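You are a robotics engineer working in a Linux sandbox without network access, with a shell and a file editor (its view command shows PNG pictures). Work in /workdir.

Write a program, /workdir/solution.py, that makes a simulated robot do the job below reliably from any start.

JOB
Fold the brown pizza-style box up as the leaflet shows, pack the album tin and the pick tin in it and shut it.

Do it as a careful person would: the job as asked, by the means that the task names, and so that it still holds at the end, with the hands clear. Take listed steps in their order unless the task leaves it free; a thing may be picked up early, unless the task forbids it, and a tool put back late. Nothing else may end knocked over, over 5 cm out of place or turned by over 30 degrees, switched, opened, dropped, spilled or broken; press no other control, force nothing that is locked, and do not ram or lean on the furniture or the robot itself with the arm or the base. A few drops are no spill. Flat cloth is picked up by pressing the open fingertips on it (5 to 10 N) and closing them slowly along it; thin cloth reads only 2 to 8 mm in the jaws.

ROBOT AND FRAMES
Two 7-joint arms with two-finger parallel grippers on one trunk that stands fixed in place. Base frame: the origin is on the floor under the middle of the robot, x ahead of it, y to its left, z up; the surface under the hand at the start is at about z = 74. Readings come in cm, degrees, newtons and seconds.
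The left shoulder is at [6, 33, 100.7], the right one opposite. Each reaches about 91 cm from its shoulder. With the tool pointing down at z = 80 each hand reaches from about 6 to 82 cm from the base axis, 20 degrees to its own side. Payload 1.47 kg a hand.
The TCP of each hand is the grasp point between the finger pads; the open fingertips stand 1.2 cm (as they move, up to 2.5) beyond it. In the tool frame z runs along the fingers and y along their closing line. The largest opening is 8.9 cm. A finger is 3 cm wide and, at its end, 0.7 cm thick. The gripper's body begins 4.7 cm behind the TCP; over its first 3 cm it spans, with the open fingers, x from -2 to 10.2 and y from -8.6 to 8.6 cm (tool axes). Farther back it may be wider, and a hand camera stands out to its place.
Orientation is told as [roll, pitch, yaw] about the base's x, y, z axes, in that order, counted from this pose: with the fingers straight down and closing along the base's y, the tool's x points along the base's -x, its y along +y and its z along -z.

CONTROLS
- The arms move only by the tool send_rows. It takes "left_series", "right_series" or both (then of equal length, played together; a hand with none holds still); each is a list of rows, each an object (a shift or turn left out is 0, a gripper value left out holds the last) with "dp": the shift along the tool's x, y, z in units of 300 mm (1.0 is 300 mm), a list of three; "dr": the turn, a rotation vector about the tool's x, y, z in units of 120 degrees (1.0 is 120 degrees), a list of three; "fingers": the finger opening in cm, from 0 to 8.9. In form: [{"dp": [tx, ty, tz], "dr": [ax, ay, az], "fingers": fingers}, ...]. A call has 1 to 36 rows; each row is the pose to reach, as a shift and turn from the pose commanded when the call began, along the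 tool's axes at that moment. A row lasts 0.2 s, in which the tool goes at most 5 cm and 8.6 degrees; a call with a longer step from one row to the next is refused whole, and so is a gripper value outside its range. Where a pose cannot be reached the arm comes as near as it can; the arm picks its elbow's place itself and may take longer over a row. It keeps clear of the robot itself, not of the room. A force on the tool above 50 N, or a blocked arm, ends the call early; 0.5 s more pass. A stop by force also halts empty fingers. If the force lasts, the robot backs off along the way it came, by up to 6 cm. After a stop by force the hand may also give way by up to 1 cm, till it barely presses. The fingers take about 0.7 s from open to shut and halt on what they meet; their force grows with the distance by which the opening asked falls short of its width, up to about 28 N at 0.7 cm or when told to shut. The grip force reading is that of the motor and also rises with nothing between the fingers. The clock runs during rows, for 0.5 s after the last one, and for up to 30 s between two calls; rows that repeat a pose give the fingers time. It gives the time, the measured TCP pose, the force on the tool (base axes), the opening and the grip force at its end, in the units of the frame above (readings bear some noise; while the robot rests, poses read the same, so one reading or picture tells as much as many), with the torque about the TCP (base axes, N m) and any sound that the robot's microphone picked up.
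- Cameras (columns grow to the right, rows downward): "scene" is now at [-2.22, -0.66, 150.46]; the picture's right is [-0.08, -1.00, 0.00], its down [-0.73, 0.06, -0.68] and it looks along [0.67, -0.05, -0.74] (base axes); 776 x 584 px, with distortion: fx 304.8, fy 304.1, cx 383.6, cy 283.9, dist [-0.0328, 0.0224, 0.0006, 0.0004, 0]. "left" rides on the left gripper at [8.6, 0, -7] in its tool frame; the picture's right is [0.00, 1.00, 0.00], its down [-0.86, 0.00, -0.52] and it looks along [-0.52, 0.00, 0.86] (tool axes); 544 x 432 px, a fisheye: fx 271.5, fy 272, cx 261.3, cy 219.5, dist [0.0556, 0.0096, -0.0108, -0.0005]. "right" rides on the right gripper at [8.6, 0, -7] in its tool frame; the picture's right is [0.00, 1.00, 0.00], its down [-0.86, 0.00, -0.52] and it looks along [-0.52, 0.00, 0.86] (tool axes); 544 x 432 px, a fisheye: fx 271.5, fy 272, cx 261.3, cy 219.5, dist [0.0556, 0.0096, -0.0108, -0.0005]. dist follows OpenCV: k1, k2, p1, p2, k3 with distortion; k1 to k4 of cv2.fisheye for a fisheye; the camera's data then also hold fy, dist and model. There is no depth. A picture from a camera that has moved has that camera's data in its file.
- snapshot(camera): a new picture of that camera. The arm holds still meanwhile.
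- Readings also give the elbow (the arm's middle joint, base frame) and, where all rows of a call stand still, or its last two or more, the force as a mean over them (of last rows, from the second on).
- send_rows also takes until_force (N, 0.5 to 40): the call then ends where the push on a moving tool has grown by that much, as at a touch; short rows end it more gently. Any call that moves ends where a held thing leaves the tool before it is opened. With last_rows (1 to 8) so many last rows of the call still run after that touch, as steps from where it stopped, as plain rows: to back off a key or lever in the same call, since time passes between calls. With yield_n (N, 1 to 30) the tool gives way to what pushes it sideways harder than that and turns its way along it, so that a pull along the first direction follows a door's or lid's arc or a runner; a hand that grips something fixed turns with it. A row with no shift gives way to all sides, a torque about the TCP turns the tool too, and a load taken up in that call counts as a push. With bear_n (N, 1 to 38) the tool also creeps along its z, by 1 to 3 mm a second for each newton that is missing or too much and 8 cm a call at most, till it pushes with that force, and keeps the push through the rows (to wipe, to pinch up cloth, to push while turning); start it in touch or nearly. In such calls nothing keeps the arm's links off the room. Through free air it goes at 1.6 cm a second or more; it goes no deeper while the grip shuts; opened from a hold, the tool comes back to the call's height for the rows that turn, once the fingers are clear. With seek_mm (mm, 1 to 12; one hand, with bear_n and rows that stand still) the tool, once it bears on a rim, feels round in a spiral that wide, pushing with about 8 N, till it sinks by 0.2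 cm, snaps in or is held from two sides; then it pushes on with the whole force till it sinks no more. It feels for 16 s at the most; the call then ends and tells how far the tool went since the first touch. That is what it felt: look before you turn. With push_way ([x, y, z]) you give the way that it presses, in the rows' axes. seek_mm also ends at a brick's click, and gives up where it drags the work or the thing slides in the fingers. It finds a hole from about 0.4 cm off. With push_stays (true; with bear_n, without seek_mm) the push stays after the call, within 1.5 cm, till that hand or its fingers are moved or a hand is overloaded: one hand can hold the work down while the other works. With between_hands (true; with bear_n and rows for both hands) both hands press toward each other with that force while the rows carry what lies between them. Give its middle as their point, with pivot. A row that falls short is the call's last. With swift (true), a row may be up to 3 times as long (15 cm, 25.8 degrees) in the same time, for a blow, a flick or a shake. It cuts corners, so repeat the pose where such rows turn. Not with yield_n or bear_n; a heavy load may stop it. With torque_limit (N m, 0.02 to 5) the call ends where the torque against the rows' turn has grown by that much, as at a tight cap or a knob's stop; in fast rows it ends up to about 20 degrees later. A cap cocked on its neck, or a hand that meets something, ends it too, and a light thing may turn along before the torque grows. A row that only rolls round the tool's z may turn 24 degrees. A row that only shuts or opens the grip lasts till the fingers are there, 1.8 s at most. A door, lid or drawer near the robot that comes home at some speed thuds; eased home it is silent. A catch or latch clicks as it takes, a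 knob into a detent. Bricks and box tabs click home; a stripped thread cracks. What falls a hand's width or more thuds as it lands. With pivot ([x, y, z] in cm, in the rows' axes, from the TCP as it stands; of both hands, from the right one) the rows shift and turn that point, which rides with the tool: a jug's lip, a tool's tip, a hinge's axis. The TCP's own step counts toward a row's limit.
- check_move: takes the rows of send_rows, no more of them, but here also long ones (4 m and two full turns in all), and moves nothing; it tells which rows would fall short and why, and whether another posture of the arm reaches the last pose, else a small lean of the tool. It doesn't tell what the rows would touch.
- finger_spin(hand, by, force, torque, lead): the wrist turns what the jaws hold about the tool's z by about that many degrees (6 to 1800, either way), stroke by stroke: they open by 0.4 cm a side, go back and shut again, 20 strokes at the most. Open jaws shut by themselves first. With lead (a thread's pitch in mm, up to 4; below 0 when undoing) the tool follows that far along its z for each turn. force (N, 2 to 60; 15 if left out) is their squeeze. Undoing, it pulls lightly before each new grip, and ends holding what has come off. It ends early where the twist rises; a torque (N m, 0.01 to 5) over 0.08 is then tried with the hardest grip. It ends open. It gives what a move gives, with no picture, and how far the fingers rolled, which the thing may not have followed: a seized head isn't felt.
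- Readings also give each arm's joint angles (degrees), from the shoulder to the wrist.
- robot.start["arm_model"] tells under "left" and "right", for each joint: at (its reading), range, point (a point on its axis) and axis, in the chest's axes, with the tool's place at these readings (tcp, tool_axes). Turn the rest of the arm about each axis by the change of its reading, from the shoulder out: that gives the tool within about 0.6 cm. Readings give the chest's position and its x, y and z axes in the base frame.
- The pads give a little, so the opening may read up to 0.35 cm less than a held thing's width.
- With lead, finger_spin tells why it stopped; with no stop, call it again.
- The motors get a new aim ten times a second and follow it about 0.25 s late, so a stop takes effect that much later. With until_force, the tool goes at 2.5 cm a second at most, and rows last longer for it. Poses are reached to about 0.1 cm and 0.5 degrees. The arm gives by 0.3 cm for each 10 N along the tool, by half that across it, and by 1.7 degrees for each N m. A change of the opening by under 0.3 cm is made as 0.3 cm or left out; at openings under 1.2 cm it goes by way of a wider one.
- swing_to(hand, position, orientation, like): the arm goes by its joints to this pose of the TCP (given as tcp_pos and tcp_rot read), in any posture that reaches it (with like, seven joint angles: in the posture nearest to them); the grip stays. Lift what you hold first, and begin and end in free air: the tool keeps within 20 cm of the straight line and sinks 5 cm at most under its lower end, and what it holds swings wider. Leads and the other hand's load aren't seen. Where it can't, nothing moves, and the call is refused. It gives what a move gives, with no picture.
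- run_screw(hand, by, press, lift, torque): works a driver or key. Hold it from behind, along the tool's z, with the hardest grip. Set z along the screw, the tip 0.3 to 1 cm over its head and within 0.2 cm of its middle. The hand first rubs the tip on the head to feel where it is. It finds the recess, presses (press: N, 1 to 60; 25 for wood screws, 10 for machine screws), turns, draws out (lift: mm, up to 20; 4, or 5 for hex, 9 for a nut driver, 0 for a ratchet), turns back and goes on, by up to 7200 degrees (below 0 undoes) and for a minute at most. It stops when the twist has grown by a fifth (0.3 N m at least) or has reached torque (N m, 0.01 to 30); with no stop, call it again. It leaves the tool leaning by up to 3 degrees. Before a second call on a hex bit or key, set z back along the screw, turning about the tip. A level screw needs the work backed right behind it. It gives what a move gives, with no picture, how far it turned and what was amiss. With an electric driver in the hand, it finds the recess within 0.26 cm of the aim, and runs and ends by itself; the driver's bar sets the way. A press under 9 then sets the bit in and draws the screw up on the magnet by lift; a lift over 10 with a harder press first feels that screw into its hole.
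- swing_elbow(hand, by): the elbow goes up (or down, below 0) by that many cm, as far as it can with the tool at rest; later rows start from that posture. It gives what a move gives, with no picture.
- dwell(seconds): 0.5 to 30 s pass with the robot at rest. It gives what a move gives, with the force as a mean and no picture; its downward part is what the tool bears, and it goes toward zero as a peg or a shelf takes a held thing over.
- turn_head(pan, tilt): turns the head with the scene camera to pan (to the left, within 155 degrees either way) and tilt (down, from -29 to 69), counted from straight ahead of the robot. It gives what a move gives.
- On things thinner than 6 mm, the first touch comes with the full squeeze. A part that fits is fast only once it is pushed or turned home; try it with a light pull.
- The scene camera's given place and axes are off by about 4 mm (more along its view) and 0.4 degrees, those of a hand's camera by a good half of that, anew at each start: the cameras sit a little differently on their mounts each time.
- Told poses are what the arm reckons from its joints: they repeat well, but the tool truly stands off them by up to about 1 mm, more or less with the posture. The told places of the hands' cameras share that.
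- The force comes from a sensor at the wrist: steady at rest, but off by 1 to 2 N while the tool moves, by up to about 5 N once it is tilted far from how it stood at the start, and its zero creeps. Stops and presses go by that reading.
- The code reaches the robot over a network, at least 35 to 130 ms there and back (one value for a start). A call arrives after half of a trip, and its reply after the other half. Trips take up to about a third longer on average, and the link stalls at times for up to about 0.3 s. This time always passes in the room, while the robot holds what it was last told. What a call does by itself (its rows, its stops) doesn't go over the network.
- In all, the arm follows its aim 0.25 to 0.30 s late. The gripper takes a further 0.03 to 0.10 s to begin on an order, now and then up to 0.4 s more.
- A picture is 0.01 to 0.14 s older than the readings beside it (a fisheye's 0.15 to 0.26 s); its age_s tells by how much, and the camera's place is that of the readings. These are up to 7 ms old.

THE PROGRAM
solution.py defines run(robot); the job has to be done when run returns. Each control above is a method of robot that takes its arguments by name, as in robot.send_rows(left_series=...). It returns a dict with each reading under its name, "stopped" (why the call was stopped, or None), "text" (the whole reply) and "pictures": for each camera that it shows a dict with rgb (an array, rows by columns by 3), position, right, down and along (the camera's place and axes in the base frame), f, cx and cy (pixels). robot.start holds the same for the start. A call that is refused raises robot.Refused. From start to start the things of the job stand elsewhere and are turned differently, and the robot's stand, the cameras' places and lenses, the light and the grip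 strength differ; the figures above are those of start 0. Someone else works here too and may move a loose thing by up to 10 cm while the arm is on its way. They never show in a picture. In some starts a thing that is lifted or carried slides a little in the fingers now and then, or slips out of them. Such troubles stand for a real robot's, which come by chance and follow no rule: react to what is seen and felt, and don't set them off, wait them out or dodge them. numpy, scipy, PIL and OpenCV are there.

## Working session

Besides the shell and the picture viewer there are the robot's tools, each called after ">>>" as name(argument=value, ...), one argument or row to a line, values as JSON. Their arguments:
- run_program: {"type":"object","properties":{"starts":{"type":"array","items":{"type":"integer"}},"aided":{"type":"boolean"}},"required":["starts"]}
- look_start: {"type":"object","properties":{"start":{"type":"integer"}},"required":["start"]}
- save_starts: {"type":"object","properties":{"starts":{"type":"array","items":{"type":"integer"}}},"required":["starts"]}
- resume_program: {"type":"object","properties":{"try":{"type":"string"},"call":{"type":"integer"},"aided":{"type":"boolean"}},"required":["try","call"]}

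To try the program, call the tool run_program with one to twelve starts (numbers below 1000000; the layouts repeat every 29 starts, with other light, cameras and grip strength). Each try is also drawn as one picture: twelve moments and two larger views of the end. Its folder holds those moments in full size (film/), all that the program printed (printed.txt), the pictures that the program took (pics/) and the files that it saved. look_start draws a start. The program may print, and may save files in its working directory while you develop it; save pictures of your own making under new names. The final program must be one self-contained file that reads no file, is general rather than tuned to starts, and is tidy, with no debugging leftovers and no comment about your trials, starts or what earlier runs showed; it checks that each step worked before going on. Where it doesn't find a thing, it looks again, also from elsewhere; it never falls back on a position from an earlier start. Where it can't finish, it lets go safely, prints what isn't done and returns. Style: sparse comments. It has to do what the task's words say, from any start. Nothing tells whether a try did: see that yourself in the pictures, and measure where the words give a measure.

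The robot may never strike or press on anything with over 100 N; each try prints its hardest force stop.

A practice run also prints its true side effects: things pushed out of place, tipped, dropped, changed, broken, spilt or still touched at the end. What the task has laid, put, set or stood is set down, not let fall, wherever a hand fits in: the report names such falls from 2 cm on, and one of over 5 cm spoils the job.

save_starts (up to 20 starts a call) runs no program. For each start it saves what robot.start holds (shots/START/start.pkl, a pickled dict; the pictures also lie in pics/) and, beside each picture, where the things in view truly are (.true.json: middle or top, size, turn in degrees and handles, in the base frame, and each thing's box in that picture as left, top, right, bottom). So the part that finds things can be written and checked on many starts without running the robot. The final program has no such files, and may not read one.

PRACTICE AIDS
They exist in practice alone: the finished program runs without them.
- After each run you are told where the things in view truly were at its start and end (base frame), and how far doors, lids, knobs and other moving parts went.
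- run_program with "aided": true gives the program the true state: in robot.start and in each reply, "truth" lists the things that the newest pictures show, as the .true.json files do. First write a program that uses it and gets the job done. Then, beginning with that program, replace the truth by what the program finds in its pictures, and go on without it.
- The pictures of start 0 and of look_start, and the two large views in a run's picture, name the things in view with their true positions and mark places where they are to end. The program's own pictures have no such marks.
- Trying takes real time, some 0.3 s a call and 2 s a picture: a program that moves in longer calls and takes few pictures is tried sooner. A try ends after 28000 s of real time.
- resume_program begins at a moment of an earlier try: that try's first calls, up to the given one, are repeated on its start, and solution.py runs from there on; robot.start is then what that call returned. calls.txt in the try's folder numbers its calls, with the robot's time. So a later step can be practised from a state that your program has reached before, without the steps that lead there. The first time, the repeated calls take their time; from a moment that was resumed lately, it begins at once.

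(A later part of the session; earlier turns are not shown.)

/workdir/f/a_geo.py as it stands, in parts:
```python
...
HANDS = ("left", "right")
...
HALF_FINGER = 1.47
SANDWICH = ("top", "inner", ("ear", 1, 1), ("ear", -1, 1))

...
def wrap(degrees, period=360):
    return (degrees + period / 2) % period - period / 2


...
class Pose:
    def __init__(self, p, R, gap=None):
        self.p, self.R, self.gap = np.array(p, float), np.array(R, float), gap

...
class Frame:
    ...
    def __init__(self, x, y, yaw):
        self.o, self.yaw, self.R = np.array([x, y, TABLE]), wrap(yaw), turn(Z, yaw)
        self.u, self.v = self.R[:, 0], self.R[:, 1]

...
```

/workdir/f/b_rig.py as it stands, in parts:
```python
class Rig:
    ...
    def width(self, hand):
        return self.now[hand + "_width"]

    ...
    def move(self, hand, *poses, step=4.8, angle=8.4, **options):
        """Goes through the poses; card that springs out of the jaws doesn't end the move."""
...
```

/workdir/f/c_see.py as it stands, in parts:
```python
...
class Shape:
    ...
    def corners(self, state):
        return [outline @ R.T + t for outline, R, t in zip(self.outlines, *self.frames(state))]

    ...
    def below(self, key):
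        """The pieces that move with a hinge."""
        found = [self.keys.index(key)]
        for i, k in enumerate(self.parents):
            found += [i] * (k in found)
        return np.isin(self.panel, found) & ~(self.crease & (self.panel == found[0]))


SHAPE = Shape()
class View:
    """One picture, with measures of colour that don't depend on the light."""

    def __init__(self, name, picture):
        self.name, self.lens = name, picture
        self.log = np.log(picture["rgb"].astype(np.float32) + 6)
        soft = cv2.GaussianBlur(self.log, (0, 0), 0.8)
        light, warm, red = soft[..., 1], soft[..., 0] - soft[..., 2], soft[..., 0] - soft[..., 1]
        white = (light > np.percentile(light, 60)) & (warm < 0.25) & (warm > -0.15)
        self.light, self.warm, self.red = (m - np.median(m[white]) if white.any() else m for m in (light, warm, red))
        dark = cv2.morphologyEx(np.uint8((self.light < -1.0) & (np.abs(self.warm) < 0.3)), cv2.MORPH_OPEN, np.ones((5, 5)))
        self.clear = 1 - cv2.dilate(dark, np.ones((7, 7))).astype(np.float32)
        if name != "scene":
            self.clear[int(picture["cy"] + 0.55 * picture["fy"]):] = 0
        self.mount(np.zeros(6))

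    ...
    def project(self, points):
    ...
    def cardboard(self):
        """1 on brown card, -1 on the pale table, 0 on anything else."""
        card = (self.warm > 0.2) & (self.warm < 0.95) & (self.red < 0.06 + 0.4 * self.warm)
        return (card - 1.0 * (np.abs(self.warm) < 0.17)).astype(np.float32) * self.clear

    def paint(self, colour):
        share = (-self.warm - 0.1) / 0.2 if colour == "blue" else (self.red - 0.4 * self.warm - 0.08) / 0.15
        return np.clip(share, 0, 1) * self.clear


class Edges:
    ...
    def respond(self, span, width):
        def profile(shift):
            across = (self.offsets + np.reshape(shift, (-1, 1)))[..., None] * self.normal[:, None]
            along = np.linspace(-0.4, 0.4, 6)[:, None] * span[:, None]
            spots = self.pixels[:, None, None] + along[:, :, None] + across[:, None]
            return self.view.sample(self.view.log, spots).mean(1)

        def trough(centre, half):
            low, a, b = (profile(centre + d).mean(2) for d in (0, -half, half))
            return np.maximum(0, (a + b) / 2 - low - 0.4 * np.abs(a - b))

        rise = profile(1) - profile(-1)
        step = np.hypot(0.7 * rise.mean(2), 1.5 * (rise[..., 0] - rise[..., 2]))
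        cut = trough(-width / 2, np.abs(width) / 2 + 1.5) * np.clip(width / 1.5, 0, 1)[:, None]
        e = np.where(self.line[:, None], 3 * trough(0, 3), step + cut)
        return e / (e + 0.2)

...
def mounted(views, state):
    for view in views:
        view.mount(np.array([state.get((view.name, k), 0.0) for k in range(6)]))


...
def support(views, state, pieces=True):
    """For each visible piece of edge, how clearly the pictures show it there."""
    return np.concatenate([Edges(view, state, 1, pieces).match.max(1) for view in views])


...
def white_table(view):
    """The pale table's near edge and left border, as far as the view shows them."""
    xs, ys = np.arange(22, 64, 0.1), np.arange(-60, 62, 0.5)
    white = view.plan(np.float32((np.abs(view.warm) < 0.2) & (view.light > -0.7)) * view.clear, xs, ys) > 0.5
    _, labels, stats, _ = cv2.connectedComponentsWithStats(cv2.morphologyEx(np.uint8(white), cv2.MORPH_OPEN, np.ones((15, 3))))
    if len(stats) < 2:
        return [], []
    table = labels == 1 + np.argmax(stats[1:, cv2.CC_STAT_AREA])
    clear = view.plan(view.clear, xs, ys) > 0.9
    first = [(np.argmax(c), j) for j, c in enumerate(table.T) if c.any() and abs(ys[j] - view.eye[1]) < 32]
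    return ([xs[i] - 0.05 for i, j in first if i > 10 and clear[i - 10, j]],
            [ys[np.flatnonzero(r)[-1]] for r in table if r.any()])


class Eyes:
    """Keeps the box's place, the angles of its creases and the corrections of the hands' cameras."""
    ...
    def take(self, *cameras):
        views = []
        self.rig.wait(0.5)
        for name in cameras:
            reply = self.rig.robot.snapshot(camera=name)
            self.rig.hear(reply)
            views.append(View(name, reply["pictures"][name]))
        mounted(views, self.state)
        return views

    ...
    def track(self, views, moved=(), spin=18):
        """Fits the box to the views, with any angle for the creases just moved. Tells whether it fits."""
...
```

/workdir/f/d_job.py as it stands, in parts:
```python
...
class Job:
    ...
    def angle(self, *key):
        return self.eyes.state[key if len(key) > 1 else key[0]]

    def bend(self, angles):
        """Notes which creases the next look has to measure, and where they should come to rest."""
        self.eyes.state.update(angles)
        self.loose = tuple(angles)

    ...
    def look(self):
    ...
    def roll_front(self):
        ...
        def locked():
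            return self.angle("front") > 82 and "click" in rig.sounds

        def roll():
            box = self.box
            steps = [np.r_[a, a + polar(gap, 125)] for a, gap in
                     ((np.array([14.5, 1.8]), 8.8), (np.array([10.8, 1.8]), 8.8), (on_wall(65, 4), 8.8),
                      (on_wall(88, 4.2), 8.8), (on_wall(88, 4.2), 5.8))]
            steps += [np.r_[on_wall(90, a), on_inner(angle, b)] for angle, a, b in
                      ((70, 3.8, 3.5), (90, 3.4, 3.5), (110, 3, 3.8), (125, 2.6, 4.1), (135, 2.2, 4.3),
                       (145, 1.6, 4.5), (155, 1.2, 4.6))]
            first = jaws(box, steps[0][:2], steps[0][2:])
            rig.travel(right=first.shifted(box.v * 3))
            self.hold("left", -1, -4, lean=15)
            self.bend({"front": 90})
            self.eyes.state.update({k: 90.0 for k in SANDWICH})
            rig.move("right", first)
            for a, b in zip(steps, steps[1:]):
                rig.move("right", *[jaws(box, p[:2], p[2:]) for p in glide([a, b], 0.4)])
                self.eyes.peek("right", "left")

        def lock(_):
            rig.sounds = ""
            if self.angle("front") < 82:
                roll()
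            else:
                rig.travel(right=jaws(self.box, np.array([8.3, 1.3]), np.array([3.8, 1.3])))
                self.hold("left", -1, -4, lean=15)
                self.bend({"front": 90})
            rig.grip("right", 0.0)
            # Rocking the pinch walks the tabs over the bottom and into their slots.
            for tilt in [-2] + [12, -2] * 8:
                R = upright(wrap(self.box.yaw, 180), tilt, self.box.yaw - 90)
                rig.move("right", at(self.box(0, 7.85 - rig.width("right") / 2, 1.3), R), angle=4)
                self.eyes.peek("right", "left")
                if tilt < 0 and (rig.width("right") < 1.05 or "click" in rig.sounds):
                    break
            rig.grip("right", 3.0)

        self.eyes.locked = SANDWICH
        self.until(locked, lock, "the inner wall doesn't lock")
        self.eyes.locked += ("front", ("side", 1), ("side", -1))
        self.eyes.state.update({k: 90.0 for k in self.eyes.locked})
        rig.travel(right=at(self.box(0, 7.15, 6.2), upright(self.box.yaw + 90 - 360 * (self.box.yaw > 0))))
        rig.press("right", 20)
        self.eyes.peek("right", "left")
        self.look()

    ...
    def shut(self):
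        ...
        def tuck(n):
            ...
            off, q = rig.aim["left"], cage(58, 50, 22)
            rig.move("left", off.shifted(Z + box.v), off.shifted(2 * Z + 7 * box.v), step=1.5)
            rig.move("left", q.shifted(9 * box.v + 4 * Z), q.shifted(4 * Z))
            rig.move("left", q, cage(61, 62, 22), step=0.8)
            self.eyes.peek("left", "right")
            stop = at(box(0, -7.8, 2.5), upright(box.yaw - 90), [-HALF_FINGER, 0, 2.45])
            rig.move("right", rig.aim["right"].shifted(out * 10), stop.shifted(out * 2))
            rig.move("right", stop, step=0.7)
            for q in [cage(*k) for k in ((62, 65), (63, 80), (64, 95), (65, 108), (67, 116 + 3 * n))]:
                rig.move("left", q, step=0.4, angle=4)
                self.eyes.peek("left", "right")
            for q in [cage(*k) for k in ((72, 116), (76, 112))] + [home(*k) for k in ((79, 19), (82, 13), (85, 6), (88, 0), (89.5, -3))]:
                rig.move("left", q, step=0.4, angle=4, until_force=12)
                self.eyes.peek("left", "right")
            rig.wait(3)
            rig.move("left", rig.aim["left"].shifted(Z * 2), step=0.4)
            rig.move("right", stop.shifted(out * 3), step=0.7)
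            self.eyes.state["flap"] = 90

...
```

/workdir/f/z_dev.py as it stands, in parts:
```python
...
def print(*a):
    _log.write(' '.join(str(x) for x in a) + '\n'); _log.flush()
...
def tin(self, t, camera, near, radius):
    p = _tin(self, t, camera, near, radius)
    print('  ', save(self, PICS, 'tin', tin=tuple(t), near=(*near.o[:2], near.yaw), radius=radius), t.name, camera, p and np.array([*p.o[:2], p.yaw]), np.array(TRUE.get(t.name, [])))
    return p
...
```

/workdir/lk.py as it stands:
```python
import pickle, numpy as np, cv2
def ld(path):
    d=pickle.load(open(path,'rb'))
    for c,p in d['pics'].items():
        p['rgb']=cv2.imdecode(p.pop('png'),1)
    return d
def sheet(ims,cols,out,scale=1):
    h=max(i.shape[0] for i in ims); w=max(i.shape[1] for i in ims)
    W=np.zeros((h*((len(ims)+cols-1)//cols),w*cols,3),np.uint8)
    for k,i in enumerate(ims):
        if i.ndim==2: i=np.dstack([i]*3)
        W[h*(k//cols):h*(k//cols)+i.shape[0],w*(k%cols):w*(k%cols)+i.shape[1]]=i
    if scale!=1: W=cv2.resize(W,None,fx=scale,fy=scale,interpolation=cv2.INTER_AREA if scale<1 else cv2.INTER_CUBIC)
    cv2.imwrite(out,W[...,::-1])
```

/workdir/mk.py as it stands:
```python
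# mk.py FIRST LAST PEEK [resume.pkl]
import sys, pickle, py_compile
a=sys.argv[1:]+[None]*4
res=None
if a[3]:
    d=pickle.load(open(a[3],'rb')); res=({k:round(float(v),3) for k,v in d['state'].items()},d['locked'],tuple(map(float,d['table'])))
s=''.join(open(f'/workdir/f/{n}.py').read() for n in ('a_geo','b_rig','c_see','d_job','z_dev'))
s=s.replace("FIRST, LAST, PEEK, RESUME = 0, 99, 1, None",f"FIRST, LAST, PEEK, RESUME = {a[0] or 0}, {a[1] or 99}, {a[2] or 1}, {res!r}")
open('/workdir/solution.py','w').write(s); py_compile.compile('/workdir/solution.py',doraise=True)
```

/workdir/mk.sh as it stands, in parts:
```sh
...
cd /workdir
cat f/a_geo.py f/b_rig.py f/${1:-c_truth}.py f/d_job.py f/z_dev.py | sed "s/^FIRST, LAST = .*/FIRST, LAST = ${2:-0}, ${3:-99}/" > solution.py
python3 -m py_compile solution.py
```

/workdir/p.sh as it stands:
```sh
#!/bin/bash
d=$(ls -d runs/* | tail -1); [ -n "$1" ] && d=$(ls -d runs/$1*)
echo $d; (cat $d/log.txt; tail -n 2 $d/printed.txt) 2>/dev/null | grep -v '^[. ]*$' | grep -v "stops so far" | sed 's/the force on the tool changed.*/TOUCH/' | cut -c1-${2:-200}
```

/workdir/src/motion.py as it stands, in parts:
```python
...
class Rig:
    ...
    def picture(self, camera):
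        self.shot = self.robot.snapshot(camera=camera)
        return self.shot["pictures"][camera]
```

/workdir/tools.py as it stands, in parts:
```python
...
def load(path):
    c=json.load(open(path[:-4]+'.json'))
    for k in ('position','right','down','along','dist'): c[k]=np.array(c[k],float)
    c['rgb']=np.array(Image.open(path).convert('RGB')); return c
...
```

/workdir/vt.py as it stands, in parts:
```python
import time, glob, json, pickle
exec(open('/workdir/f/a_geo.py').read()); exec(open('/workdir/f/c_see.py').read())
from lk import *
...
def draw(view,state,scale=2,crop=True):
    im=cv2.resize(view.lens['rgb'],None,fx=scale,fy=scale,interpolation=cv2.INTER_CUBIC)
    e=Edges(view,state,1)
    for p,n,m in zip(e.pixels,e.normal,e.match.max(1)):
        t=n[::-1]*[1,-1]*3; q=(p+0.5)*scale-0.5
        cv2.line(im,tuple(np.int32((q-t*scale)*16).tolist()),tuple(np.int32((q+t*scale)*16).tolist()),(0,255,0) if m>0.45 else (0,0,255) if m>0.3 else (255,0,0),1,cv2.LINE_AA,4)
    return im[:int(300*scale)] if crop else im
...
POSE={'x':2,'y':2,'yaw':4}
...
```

>>> run_program(
  starts=[0],
  aided=true,
)

```text
start 0: the program ran to its end; ended at 691 s after 459 calls; force stops 0; side effects: none; picture: runs/045_start0/film.png
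truly, at the start (base frame, cm): brown pizza-style box middle [61.2, -7.5, 74.1], turned -179.0 degrees; album tin middle [82.6, 0.3, 74.9], turned -102.0 degrees; brown pizza-style box inside top [61.2, -7.6, 74.3], turned -179.0 degrees; pick tin middle [81.2, -20.4, 74.8], turned 120.0 degrees; brown pizza-style box right lid wing middle [50.7, -28.1, 74.1], turned to 0.0 degrees (shut 90.0, open 0.0); brown pizza-style box right back ear middle [49.5, -17.9, 74.1], turned to 0.0 degrees (shut 90.0, open 0.0); brown pizza-style box right front ear middle [49.2, 2.6, 74.1], turned to -0.0 degrees (shut 90.0, open 0.0); brown pizza-style box lid middle [61.4, -27.6, 74.1], turned to 0.0 degrees (shut 90.0, open 0.0); brown pizza-style box inner wall middle [61.0, 8.8, 74.1], turned to -0.0 degrees (shut 90.0, open 0.0); brown pizza-style box wall top middle [61.0, 5.8, 74.1], turned to -0.0 degrees (shut 90.0, open 0.0); brown pizza-style box lid flap middle [61.5, -36.9, 74.1], turned to 0.0 degrees (shut 90.0, open 0.0); brown pizza-style box front wall middle [61.0, 2.9, 74.1], turned to -0.0 degrees (shut 90.0, open 0.0); brown pizza-style box back wall middle [61.3, -17.8, 74.1], turned to -0.0 degrees (shut 90.0, open 0.0); brown pizza-style box right side middle [49.3, -7.6, 74.1], turned to -0.0 degrees (shut 90.0, open 0.0); brown pizza-style box left lid wing middle [72.1, -27.8, 74.1], turned to 0.0 degrees (shut 90.0, open 0.0); brown pizza-style box left front ear middle [72.8, 2.9, 74.1], turned to -0.0 degrees (shut 90.0, open 0.0)
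truly, at the end (base frame, cm): brown pizza-style box middle [52.2, 0.3, 74.1], turned -180.0 degrees; brown pizza-style box wall top middle [52.1, 7.6, 79.5], turned to 89.0 degrees (shut 90.0, open 0.0); brown pizza-style box lid flap middle [52.1, 6.8, 77.3], turned to 87.4 degrees (shut 90.0, open 0.0); brown pizza-style box front wall middle [52.1, 8.0, 76.8], turned to 89.5 degrees (shut 90.0, open 0.0); brown pizza-style box inner wall middle [52.1, 7.3, 76.9], turned to 90.2 degrees (shut 90.0, open 0.0); brown pizza-style box lid middle [52.2, -0.4, 79.5], turned to 92.3 degrees (shut 90.0, open 0.0); brown pizza-style box left front ear middle [58.4, 7.7, 76.8], turned to 89.6 degrees (shut 90.0, open 0.0); brown pizza-style box left lid wing middle [60.7, -0.1, 77.4], turned to 94.2 degrees (shut 90.0, open 0.0); brown pizza-style box right lid wing middle [43.6, -0.1, 77.4], turned to 92.8 degrees (shut 90.0, open 0.0); brown pizza-style box back wall middle [52.2, -7.5, 76.8], turned to 87.6 degrees (shut 90.0, open 0.0); brown pizza-style box left side middle [61.3, 0.3, 76.8], turned to 89.4 degrees (shut 90.0, open 0.0); brown pizza-style box right side middle [43.0, 0.3, 76.8], turned to 89.3 degrees (shut 90.0, open 0.0); brown pizza-style box left back ear middle [58.4, -7.0, 76.8], turned to 89.5 degrees (shut 90.0, open 0.0); mallet stick middle [75.8, 27.6, 75.9], turned -90.0 degrees; mallet stick middle [75.8, 32.5, 75.9], turned -90.0 degrees; stick rest middle [75.8, 30.0, 75.0], turned -90.0 degrees
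truly, parts that move: brown pizza-style box right lid wing turns from 90 (shut) to 0 (open) degrees: 0 at the start, 0 to 159.1 on the way, 92.8 at the end; brown pizza-style box right back ear turns from 90 (shut) to 0 (open) degrees: 0 at the start, -5.2 to 161.5 on the way, 89.5 at the end; brown pizza-style box right front ear turns from 90 (shut) to 0 (open) degrees: -0 at the start, -5.2 to 142.1 on the way, 89.6 at the end; brown pizza-style box lid turns from 90 (shut) to 0 (open) degrees: 0 at the start, -0.1 to 92.3 on the way, 92.3 at the end; brown pizza-style box inner wall turns from 90 (shut) to 0 (open) degrees: -0 at the start, -0 to 109.3 on the way, 90.2 at the end; brown pizza-style box wall top turns from 90 (shut) to 0 (open) degrees: -0 at the start, -0 to 110.9 on the way, 89 at the end; brown pizza-style box lid flap turns from 90 (shut) to 0 (open) degrees: 0 at the start, 0 to 105 on the way, 87.4 at the end; brown pizza-style box front wall turns from 90 (shut) to 0 (open) degrees: -0 at the start, -0 to 91.9 on the way, 89.5 at the end
```

```bash
cd /workdir; ./p.sh
```

```text
runs/045_start0
[0] STEP 0 find the box
[12] disc1 True [-1.2  -0.5  -0.57]
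[16] look2 q0.79 61.4 -7.6 0.5 [ 0.16 -0.07 -0.08]  
[16] STEP 1 bring it to the table's edge
   [24] STOP stopped in row 3 (left hand): the held thing left the tool; the commanded pose is now the measured one
[28] look3 q0.90 52.1 -5.6 -0.7 [ 0.19  0.16 -0.13]  
[38] look4 q0.87 50.5 -5.5 -0.6 [ 0.17 -0.05 -0.02]  
[42] look5 q0.81 50.5 -5.1 -0.3 [0.21 0.28 0.22]  
[47] cal6 [ 0.13 -0.08  0.03] [ 0.26  0.07  0.13 -0.08 -0.07 -0.23] [ 0.04  0.08 -0.1   0.03  0.06  0.08] table 40.25000000000026 19.0
[47] STEP 2 fold the sides up
   [72] l F[-4.1, -0.1, 0.7] w0.0 s-=137 e-+=-5 e--=-5
[80] look8 q0.97 50.7 -5.4 -1.2 [ 0.03 -0.01 -0.07] s-=80(80) 
[106] look10 q0.92 46.8 -11.1 176.9 [-0.03  0.07 -0.26]  
   [128] l F[-3.7, -0.1, 0.2] w0.0 s+=136 e+-=-3 e++=-3
[136] look12 q0.90 47.2 -11.1 176.4 [ 0.07  0.09 -0.2 ] s+=79(79) 
[136] STEP 3 fold the ears in
   [156] r F[0.9, -0.9, 0.3] w0.0 e++=148
   [171] r F[-0.1, -0.7, 0.3] w0.0 e-+=142 s+=74 e++=85
[179] look14 q0.90 47.4 -11.2 176.3 [ 0.01  0.08 -0.22] s+=75(74) e++=84(85) s-=77(77) e-+=80(82) 
   [200] l F[0.7, 0.0, -0.2] w0.0 e+-=164
   [215] l F[-0.5, 0.0, 0.0] w0.0 e--=161 e+-=96
[224] look16 q0.90 47.5 -11.2 176.3 [ 0.04  0.11 -0.22] e+-=96(96) e--=94(94) 
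[224] STEP 4 raise the front wall
[246] look18 q0.90 46.5 -11.0 176.9 [ 0.07  0.05 -0.27] s+=79(75) 
   [268] r F[0.2, -2.0, 1.8] w0.0 inner=9 top=111
[277] look20 q0.91 46.7 -11.1 176.7 [ 0.06  0.08 -0.46] top=61(61) s+=80(79) 
   [298] r F[-0.6, -5.5, -2.3] w0.0 e++=97 back=3 front=88 top=55 e-+=100
[307] look22 q0.92 46.8 -11.1 176.2 [ 0.06  0.06 -0.34] front=46(46) top=56(55) 
[307] STEP 5 roll and lock the inner wall
   [320] r F[0.7, -0.9, 0.1] w8.77 top=61
   [322] r F[-0.2, -2.2, -1.2] w8.81 top=61 front=67
   [323] r F[0.6, -4.3, -2.0] w8.84 front=87 e++=96 e-+=99
   [325] r F[1.1, -3.0, -0.8] w5.85 top=52 front=89 e++=97 e-+=100
   [328] r F[1.9, -2.7, 1.8] w5.13 top=60 front=92 e++=104 e-+=105 s-=80
   [329] r F[-0.4, -3.8, 6.7] w4.9 top=66 inner=11 front=92 e++=106 e-+=108 s-=83 s+=83
   [330] r F[-5.7, -4.5, 17.1] w4.83 inner=38 front=92 e++=105 e-+=107 s-=84 s+=84
   [332] r F[-9.2, -6.0, 24.8] w4.79 top=37 inner=69 front=91 e++=101 e-+=103 s-=85 s+=84
   [333] STOP stopped in row 2 (right hand): the held thing left the tool; the commanded pose is now the measured one
   [335] STOP stopped in row 2 (right hand): the held thing left the tool; the commanded pose is now the measured one
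   [336] r F[-0.3, -7.1, 4.9] w4.08 top=76 inner=53 front=91 e++=94 e-+=93 s-=88 s+=88
   [338] STOP stopped in row 2 (right hand): the held thing left the tool; the commanded pose is now the measured one
   [339] r F[1.7, -6.5, 4.8] w3.57 inner=60 top=81 front=90 e++=92 e-+=92 s-=88 s+=88
   [341] STOP stopped in row 2 (right hand): the held thing left the tool; the commanded pose is now the measured one
   [342] r F[2.1, -5.8, 4.2] w3.03 inner=61 top=90 front=89 e++=90 e-+=90 s-=89 s+=89
   [344] r F[-0.3, -8.0, 7.4] w2.21 inner=76 top=86 front=90 e++=91 e-+=91 s-=89 s+=89
   [345] r F[-3.5, -10.0, 15.3] w1.56 front=89 inner=98 top=74 e++=90 e-+=90 s-=88 s+=88
   [347] r F[-1.3, -14.2, 14.5] w1.39 inner=104 front=90 top=70 e++=91 e-+=91 s-=88 s+=88
   [348] r F[0.4, -0.5, 8.3] w1.56 inner=109 front=90 top=70 e++=90 e-+=90 s-=88 s+=88
   [350] HEARD click, click
   [350] r F[1.2, -9.5, 3.9] w0.95 inner=99 front=90 top=81 e++=90 e-+=90 s-=89 s+=89
[356] look24 q0.70 46.8 -11.1 175.5 [-0.06  0.   -0.53] front=83(90) top=90(81) inner=90(98) s+=80(89) e++=90(90) s-=77(89) e-+=90(90) 
   [363] r F[-6.1, -0.4, 19.9] w0.0 top=88 inner=92
[368] look25 q0.87 47.1 -11.1 176.0 [ 0.15 -0.   -0.01] front=90(90) top=90(88) inner=90(91) s+=90(89) s-=90(89) 
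[368] STEP 6 fold the lid's wings and flap
   [394] r F[-1.6, -0.5, 3.3] w0.0 w+=162
[402] look27 q0.86 47.5 -11.1 176.3 [ 0.12  0.05 -0.28] w+=99(95) 
[430] look29 q0.91 46.7 10.2 -6.3 [ 0.14 -0.1   0.05] w+=95(95) 
   [454] l F[-3.0, 0.1, 1.4] w0.0 w-=159
[462] look31 q0.90 47.1 10.2 -6.4 [ 0.13 -0.06 -0.1 ] w-=99(93) 
   [481] r F[0.3, -4.3, 0.2] w0.0 flap=99
[489] look33 q0.90 47.3 10.1 -6.5 [ 0.06 -0.08 -0.13] flap=51(51) 
[489] STEP 7 raise the back wall
   [508] r F[1.5, -2.3, 0.6] w0.0 lid=14 back=91
[520] look35 q0.89 47.2 10.0 -6.7 [ 0.12 -0.07 -0.4 ] back=39(39) 
[520] STEP 8 pack the album tin
[537] look37 q0.88 52.3 -0.1 -0.2 [ 0.16 -0.1  -0.24]  
   [542] tin38 album tin scene [81.39 -0.46 77.  ] [  82.6    0.3   74.9 -102. ]
   [547] tin39 album tin left [82.59  0.14 78.  ] [  82.6    0.3   74.9 -102. ]
   [560] tin40 album tin left [69.18 13.06 84.  ] [ 69.1  13.2  74.9 -96. ]
   [565] tin41 album tin left [69.18 13.18 83.  ] [ 69.1  13.2  74.9 -96. ]
   [575] conf42 True q0.70
   [578] STOP stopped in row 5 (left hand): TOUCH
   [582] tin43 album tin left [48.86 -1.06 89.  ] [ 48.7  -0.7  75.2 -91. ]
[587] look44 q0.88 52.2 -0.1 -0.2 [ 0.14 -0.12 -0.22]  
[587] STEP 9 pack the pick tin
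   [592] tin45 pick tin scene [ 79.83 -21.1  122.  ] [ 81.2 -20.4  74.8 120. ]
   [597] tin46 pick tin right [ 81.09 -20.5  118.  ] [ 81.2 -20.4  74.8 120. ]
   [606] tin47 pick tin right [ 70.32 -20.38 117.  ] [ 70.3 -20.3  74.8 120. ]
   [610] tin48 pick tin right [ 70.32 -20.38 119.  ] [ 70.3 -20.3  74.8 120. ]
   [623] STOP stopped in row 5 (right hand): TOUCH
   [626] tin50 pick tin right [56.36 -0.9  89.  ] [56.3 -1.  75.1 90. ]
[632] look51 q0.90 52.2 -0.1 -0.2 [ 0.14 -0.11 -0.18]  
[632] STEP 10 shut the lid
   [641] conf52 True q0.70
   [652] r F[2.1, -1.3, 2.0] w0.0 lid=58 back=91
   [660] l F[-1.2, 1.2, 1.0] w4.01 flap=59 lid=63 back=90
   [666] l F[-0.5, 2.0, 1.2] w4.05 back=90 flap=62 lid=65
   [667] l F[-0.4, 2.6, 1.1] w4.05 back=89 flap=75 lid=67
   [668] l F[-0.4, 4.1, 1.4] w4.08 back=89 flap=88 lid=68
   [669] l F[-1.7, 6.6, 3.4] w4.22 back=87 flap=93 lid=72
   [670] l F[-0.6, 6.5, 3.4] w4.28 back=86 flap=102 lid=74
   [671] l F[0.2, 5.8, 2.1] w4.22 back=87 flap=105 lid=78
   [672] l F[-0.1, 4.8, 0.5] w4.08 back=88 flap=100 lid=82
   [673] l F[-0.9, -0.3, 0.8] w4.08 back=89 flap=95 lid=82
   [674] STOP stopped in row 2 (left hand): the held thing left the tool; the commanded pose is now the measured one
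   [675] l F[-0.6, 0.2, -0.6] w4.01 back=87 flap=91 lid=87 e--=90 e+-=90
   [676] l F[-0.5, 0.5, -0.5] w4.01 back=87 flap=91 lid=88 e--=90 e+-=90
   [677] l F[-0.9, 0.0, 0.7] w4.01 back=88 flap=89 lid=91 e--=89 e+-=89
   [678] l F[0.3, 0.1, 0.8] w4.01 back=88 flap=88 lid=92 e--=90 e+-=90
[691] look53 q0.94 52.2 0.2 0.1 [-0.02 -0.09  0.08] back=88(88) lid=90(92) flap=90(87) e+-=95(90) e--=92(90) 
DONE
```

```bash
cd /workdir; git init -q 2>/dev/null; printf 'runs/\nshots/\nstart0/\n__pycache__/\n*.png\n' > .gitignore; git add -A >/dev/null 2>&1; git -c user.name=a -c user.email=a@b commit -qm "first full run" ; cat >> vt.py <<'E'
def rec(path):
    d=pickle.load(open(glob.glob(path)[0],'rb')); V=[]
    for n,p in d['pics']:
        p['rgb']=cv2.imdecode(p.pop('png'),1); V.append(View(n,p))
    mounted(V,d['state']); return d,V
E
python3 - <<'E'
from vt import *
ims=[]
for f,k in (('027',('wing',1)),('031',('wing',-1))):
    d,V=rec(f'runs/045*/{f}_look.pkl'); s=d['state']
    for v in V: print(v.name,[round(float(np.sum(support([v],{**s,k:a},SHAPE.below(k))-0.3)),1) for a in range(84,108,2)])
    t={**s,k:d['true'][k]}
    for v in V:
        im=draw(v,t,4,False); c=(v.project(SHAPE.corners(t)[SHAPE.keys.index(k)].mean(0))*4).astype(int)
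        ims.append(im[c[1]-130:c[1]+130,max(0,c[0]-300):c[0]+300])
sheet(ims,2,'/tmp/m.png')
E
```

```text
left [-0.0, -0.0, 0.0, 0.3, 0.5, 0.6, 0.6, 0.7, 1.1, 1.1, 0.4, 0.4]
right [0.3, 0.6, 1.1, 2.5, 3.0, 3.0, 3.4, 3.2, 3.0, 2.7, 1.9, 1.4]
left [0.1, 0.2, 0.7, 1.6, 2.0, 2.0, 2.0, 2.2, 2.2, 2.2, 1.4, 0.9]
right [0.1, 0.1, 0.2, 0.2, 0.2, 0.4, 0.9, 0.9, 0.9, 0.6, 0.0, -0.4]bash: git: command not found
```

View /tmp/m.png

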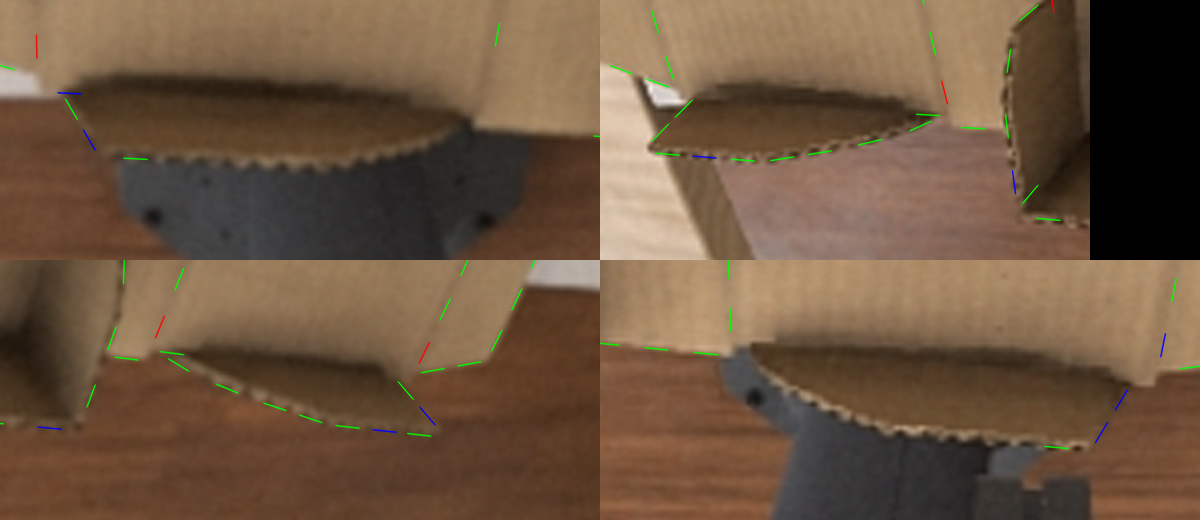

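```bash
cd /workdir; mkdir -p bak; cp -r f bak/f045; python3 - <<'E'
s=open('f/c_see.py').read()
s=s.replace("def __init__(self, name, picture):","def __init__(self, name, picture, gap=0.0):")
s=s.replace('''        self.clear = 1 - cv2.dilate(dark, np.ones((7, 7))).astype(np.float32)
        if name != "scene":
            self.clear[int(picture["cy"] + 0.55 * picture["fy"]):] = 0
''','''        self.lit = 1 - cv2.dilate(dark, np.ones((7, 7))).astype(np.float32)
        rows, columns = (np.indices(dark.shape).T - [picture["cy"], picture["cx"]]).T / picture["f"]
        fingers = (rows > 0.05) & (np.abs(columns) < 0.055 + 0.045 * gap + 0.6 * rows)
        self.clear = np.float32(np.where(fingers, self.lit, 1) * (rows < 0.55 if name in HANDS else 1))
        self.lit *= self.clear
''')
s=s.replace(".astype(np.float32) * self.clear\n",".astype(np.float32) * self.lit\n").replace("np.clip(share, 0, 1) * self.clear","np.clip(share, 0, 1) * self.lit")
s=s.replace("(view.light > -0.7)) * view.clear","(view.light > -0.7)) * view.lit")
s=s.replace('''        def trough(centre, half):
            low, a, b = (profile(centre + d).mean(2) for d in (0, -half, half))
            return np.maximum(0, (a + b) / 2 - low - 0.4 * np.abs(a - b))

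        rise = profile(1) - profile(-1)
        step = np.hypot(0.7 * rise.mean(2), 1.5 * (rise[..., 0] - rise[..., 2]))
        cut = trough(-width / 2, np.abs(width) / 2 + 1.5) * np.clip(width / 1.5, 0, 1)[:, None]
        e = np.where(self.line[:, None], 3 * trough(0, 3), step + cut)
''','''        def step(centre):
            rise = profile(centre + 1) - profile(centre - 1)
            return np.hypot(0.7 * rise.mean(2), 1.5 * (rise[..., 0] - rise[..., 2]))

        def stripe(centre, half, kind):
            middle, a, b = (profile(centre + d).mean(2) for d in (0, -half, half))
            return np.maximum(0, kind((a + b) / 2 - middle) - 0.4 * np.abs(a - b))

        cut = 0.5 * step(-width) + 1.5 * stripe(-width / 2, np.abs(width) / 2 + 1.5, np.abs)
        e = np.where(self.line[:, None], 3 * stripe(0, 3, np.positive),
                     step(0) + cut * np.clip(width / 1.5, 0, 1)[:, None])
''')
s=s.replace('View(name, reply["pictures"][name]))','View(name, reply["pictures"][name], self.rig.width(name) if name in HANDS else 0))')
open('f/c_see.py','w').write(s)
s=open('f/d_job.py').read()
s=s.replace('return self.angle("front") > 82 and "click" in rig.sounds','return self.angle("front") > 75 and "click" in rig.sounds')
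s=s.replace('if self.angle("front") < 82:','if self.angle("front") < 75:')
s=s.replace('''            self.eyes.state.update({k: 90.0 for k in SANDWICH})
            rig.move("right", first)''','''            self.eyes.state.update({k: 90.0 for k in SANDWICH + SIDES})
            rig.move("right", first)''')
s=s.replace('''            self.bend({"front": 90})
            self.eyes''','''            self.bend({k: 90 for k in ("front",) + SIDES})
            self.eyes''').replace("SANDWICH + SIDES})","SANDWICH})")
s=s.replace('self.eyes.locked += ("front", ("side", 1), ("side", -1))','self.eyes.locked += ("front",) + SIDES')
s=s.replace("(65, 108), (67, 116 + 3 * n))","(64, 108), (65, 118 + 3 * n))").replace("((72, 116), (76, 112))","((71, 119), (76, 113))")
open('f/d_job.py','w').write(s)
s=open('f/a_geo.py').read()
s=s.replace('SANDWICH =','SIDES = (("side", 1), ("side", -1))\nSANDWICH =')
open('f/a_geo.py','w').write(s)
E
cat > v3.py <<'E'
from vt import *
import sys
NM={k:(k if isinstance(k,str) else k[0][0]+''.join('+' if x>0 else '-' for x in k[1:])) for k in SHAPE.keys}
for f in sorted(sum([glob.glob(f'runs/{a}*/*_look.pkl') for a in sys.argv[1:]],[])):
    d,V=rec(f)
    if not d['moved']: continue
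    e=Eyes(None); e.state=d['before']; e.locked=d['locked']; ok=e.track(V,d['moved']); r=e.state; T=d['true']
    print(f[5:],f"q={e.quality:.2f}",np.array([wrap(r[k]-T[k]) for k in POSE]),' '.join(f"{NM[k]}={r[k]:.0f}({T.get(k,-1):.0f})" for k in d['moved']))
E
python3 v3.py 045
```

```text
045_start0/008_look.pkl q=0.97 [ 0.03 -0.01 -0.08] s-=80(80)
045_start0/012_look.pkl q=0.91 [ 0.07  0.09 -0.2 ] s+=80(79)
045_start0/014_look.pkl q=0.90 [-0.    0.08 -0.24] e++=84(85) e-+=80(82)
045_start0/016_look.pkl q=0.92 [ 0.03  0.11 -0.23] e+-=96(96) e--=94(94)
045_start0/020_look.pkl q=0.92 [ 0.05  0.08 -0.47] top=61(61)
045_start0/022_look.pkl q=0.94 [ 0.06  0.05 -0.33] front=46(46)
045_start0/024_look.pkl q=0.83 [ 0.08 -0.02 -0.14] front=83(90)
045_start0/027_look.pkl q=0.88 [ 0.    0.03 -0.58] w+=95(95)
045_start0/031_look.pkl q=0.92 [ 0.13 -0.05 -0.1 ] w-=94(93)
045_start0/033_look.pkl q=0.92 [ 0.05 -0.06 -0.12] flap=51(51)
045_start0/035_look.pkl q=0.89 [ 0.12 -0.05 -0.42] back=40(39)
045_start0/053_look.pkl q=0.95 [ 0.   -0.08  0.02] back=88(88) lid=90(92)
```

```bash
cd /workdir; cat > q.py <<'E'
# q.py runprefix... : compact logs
import sys,glob,re
for a in sys.argv[1:]:
  for d in sorted(glob.glob(f'/workdir/runs/{a}*')):
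    print('==',d.split('/')[-1]); out=[]; fmax=0
    try: L=open(d+'/log.txt').read().splitlines()
    except Exception: L=open(d+'/printed.txt').read().splitlines()[-8:]
    for l in L:
        m=re.match(r'\s+\[\d+\] [lr] F\[(.*?)\]',l)
        if m: fmax=max(fmax,sum(float(x)**2 for x in m[1].split(','))**.5); continue
        if 'left the tool' in l and 'STOP' in l: out.append('slip'+l.split()[0]); continue
        if 'TOUCH' in l or 'force on the tool changed' in l or 'grown' in l: out.append('touch'+l.split()[0]); continue
        if 'STEP' in l:
            if fmax>12: out.append(f'Fmax{fmax:.0f}')
            fmax=0; out.append('\n'+l.split()[0]+'S'+l.split()[2]); continue
        m=re.match(r'\[\d+\] look(\d+) q(\S+) (\S+ \S+ \S+) (\[.*?\])?(.*)',l)
        if m:
            e=[abs(float(x)) for x in m[4][1:-1].split()] if m[4] else [0,0,0]
            bad=e[0]>.3 or e[1]>.3 or e[2]>.9 or float(m[2])<.75
            out.append(f"L{m[1]}"+(f" q{m[2]} {m[3]} {m[4]}" if bad else '')+' '+m[5].strip()); continue
        m=re.match(r'\s+\[\d+\] tin(\d+) (\w)\w+ tin (\w+) (None|\[.*?\]) \[(.*?)\]',l)
        if m:
            if m[4]=='None': out.append(f'tin{m[1]} {m[3]} None [{m[5]}]'); continue
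            p=[float(x) for x in m[4][1:-1].split()]; t=[float(x) for x in m[5].split()]
            e=((p[0]-t[0])**2+(p[1]-t[1])**2)**.5 if t else 0; y=(p[2]-t[3]+90)%180-90 if t else 0
            out.append(f"t{m[1]}{m[3][0]}({p[0]:.0f},{p[1]:.0f})"+(f" err{e:.1f},{y:.0f}" if e>(2.5 if m[3]=='scene' else .5) or abs(y)>(15 if m[3]=='scene' else 4) else '')); continue
        out.append(re.sub(r'\s+',' ',l.strip())[:170])
    if fmax>12: out.append(f'Fmax{fmax:.0f}')
    print('|'.join(o.strip(' ') for o in out))
E
python3 q.py 045; python3 mk.py 0 99 1
```

```text
== 045_start0

[0]S0|[12] disc1 True [-1.2 -0.5 -0.57]|L2|
[16]S1|slip[24]|L3|L4|L5|[47] cal6 [ 0.13 -0.08 0.03] [ 0.26 0.07 0.13 -0.08 -0.07 -0.23] [ 0.04 0.08 -0.1 0.03 0.06 0.08] table 40.25000000000026 19.0|
[47]S2|L8 s-=80(80)|L10|L12 s+=79(79)|
[136]S3|L14 s+=75(74) e++=84(85) s-=77(77) e-+=80(82)|L16 e+-=96(96) e--=94(94)|
[224]S4|L18 s+=79(75)|L20 top=61(61) s+=80(79)|L22 front=46(46) top=56(55)|
[307]S5|slip[333]|slip[335]|slip[338]|slip[341]|[350] HEARD click, click|L24 q0.70 46.8 -11.1 175.5 [-0.06  0.   -0.53] front=83(90) top=90(81) inner=90(98) s+=80(89) e++=90(90) s-=77(89) e-+=90(90)|L25 front=90(90) top=90(88) inner=90(91) s+=90(89) s-=90(89)|Fmax27|
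[368]S6|L27 w+=99(95)|L29 w+=95(95)|L31 w-=99(93)|L33 flap=51(51)|
[489]S7|L35 back=39(39)|
[520]S8|L37|t38s(81,-0)|t39l(83,0)|t40l(69,13)|t41l(69,13)|[575] conf42 True q0.70|touch[578]|t43l(49,-1)|L44|
[587]S9|t45s(80,-21)|t46r(81,-20)|t47r(70,-20)|t48r(70,-20)|touch[623]|t50r(56,-1)|L51|
[632]S10|[641] conf52 True q0.70|slip[674]|L53 back=88(88) lid=90(92) flap=90(87) e+-=95(90) e--=92(90)|DONE
```

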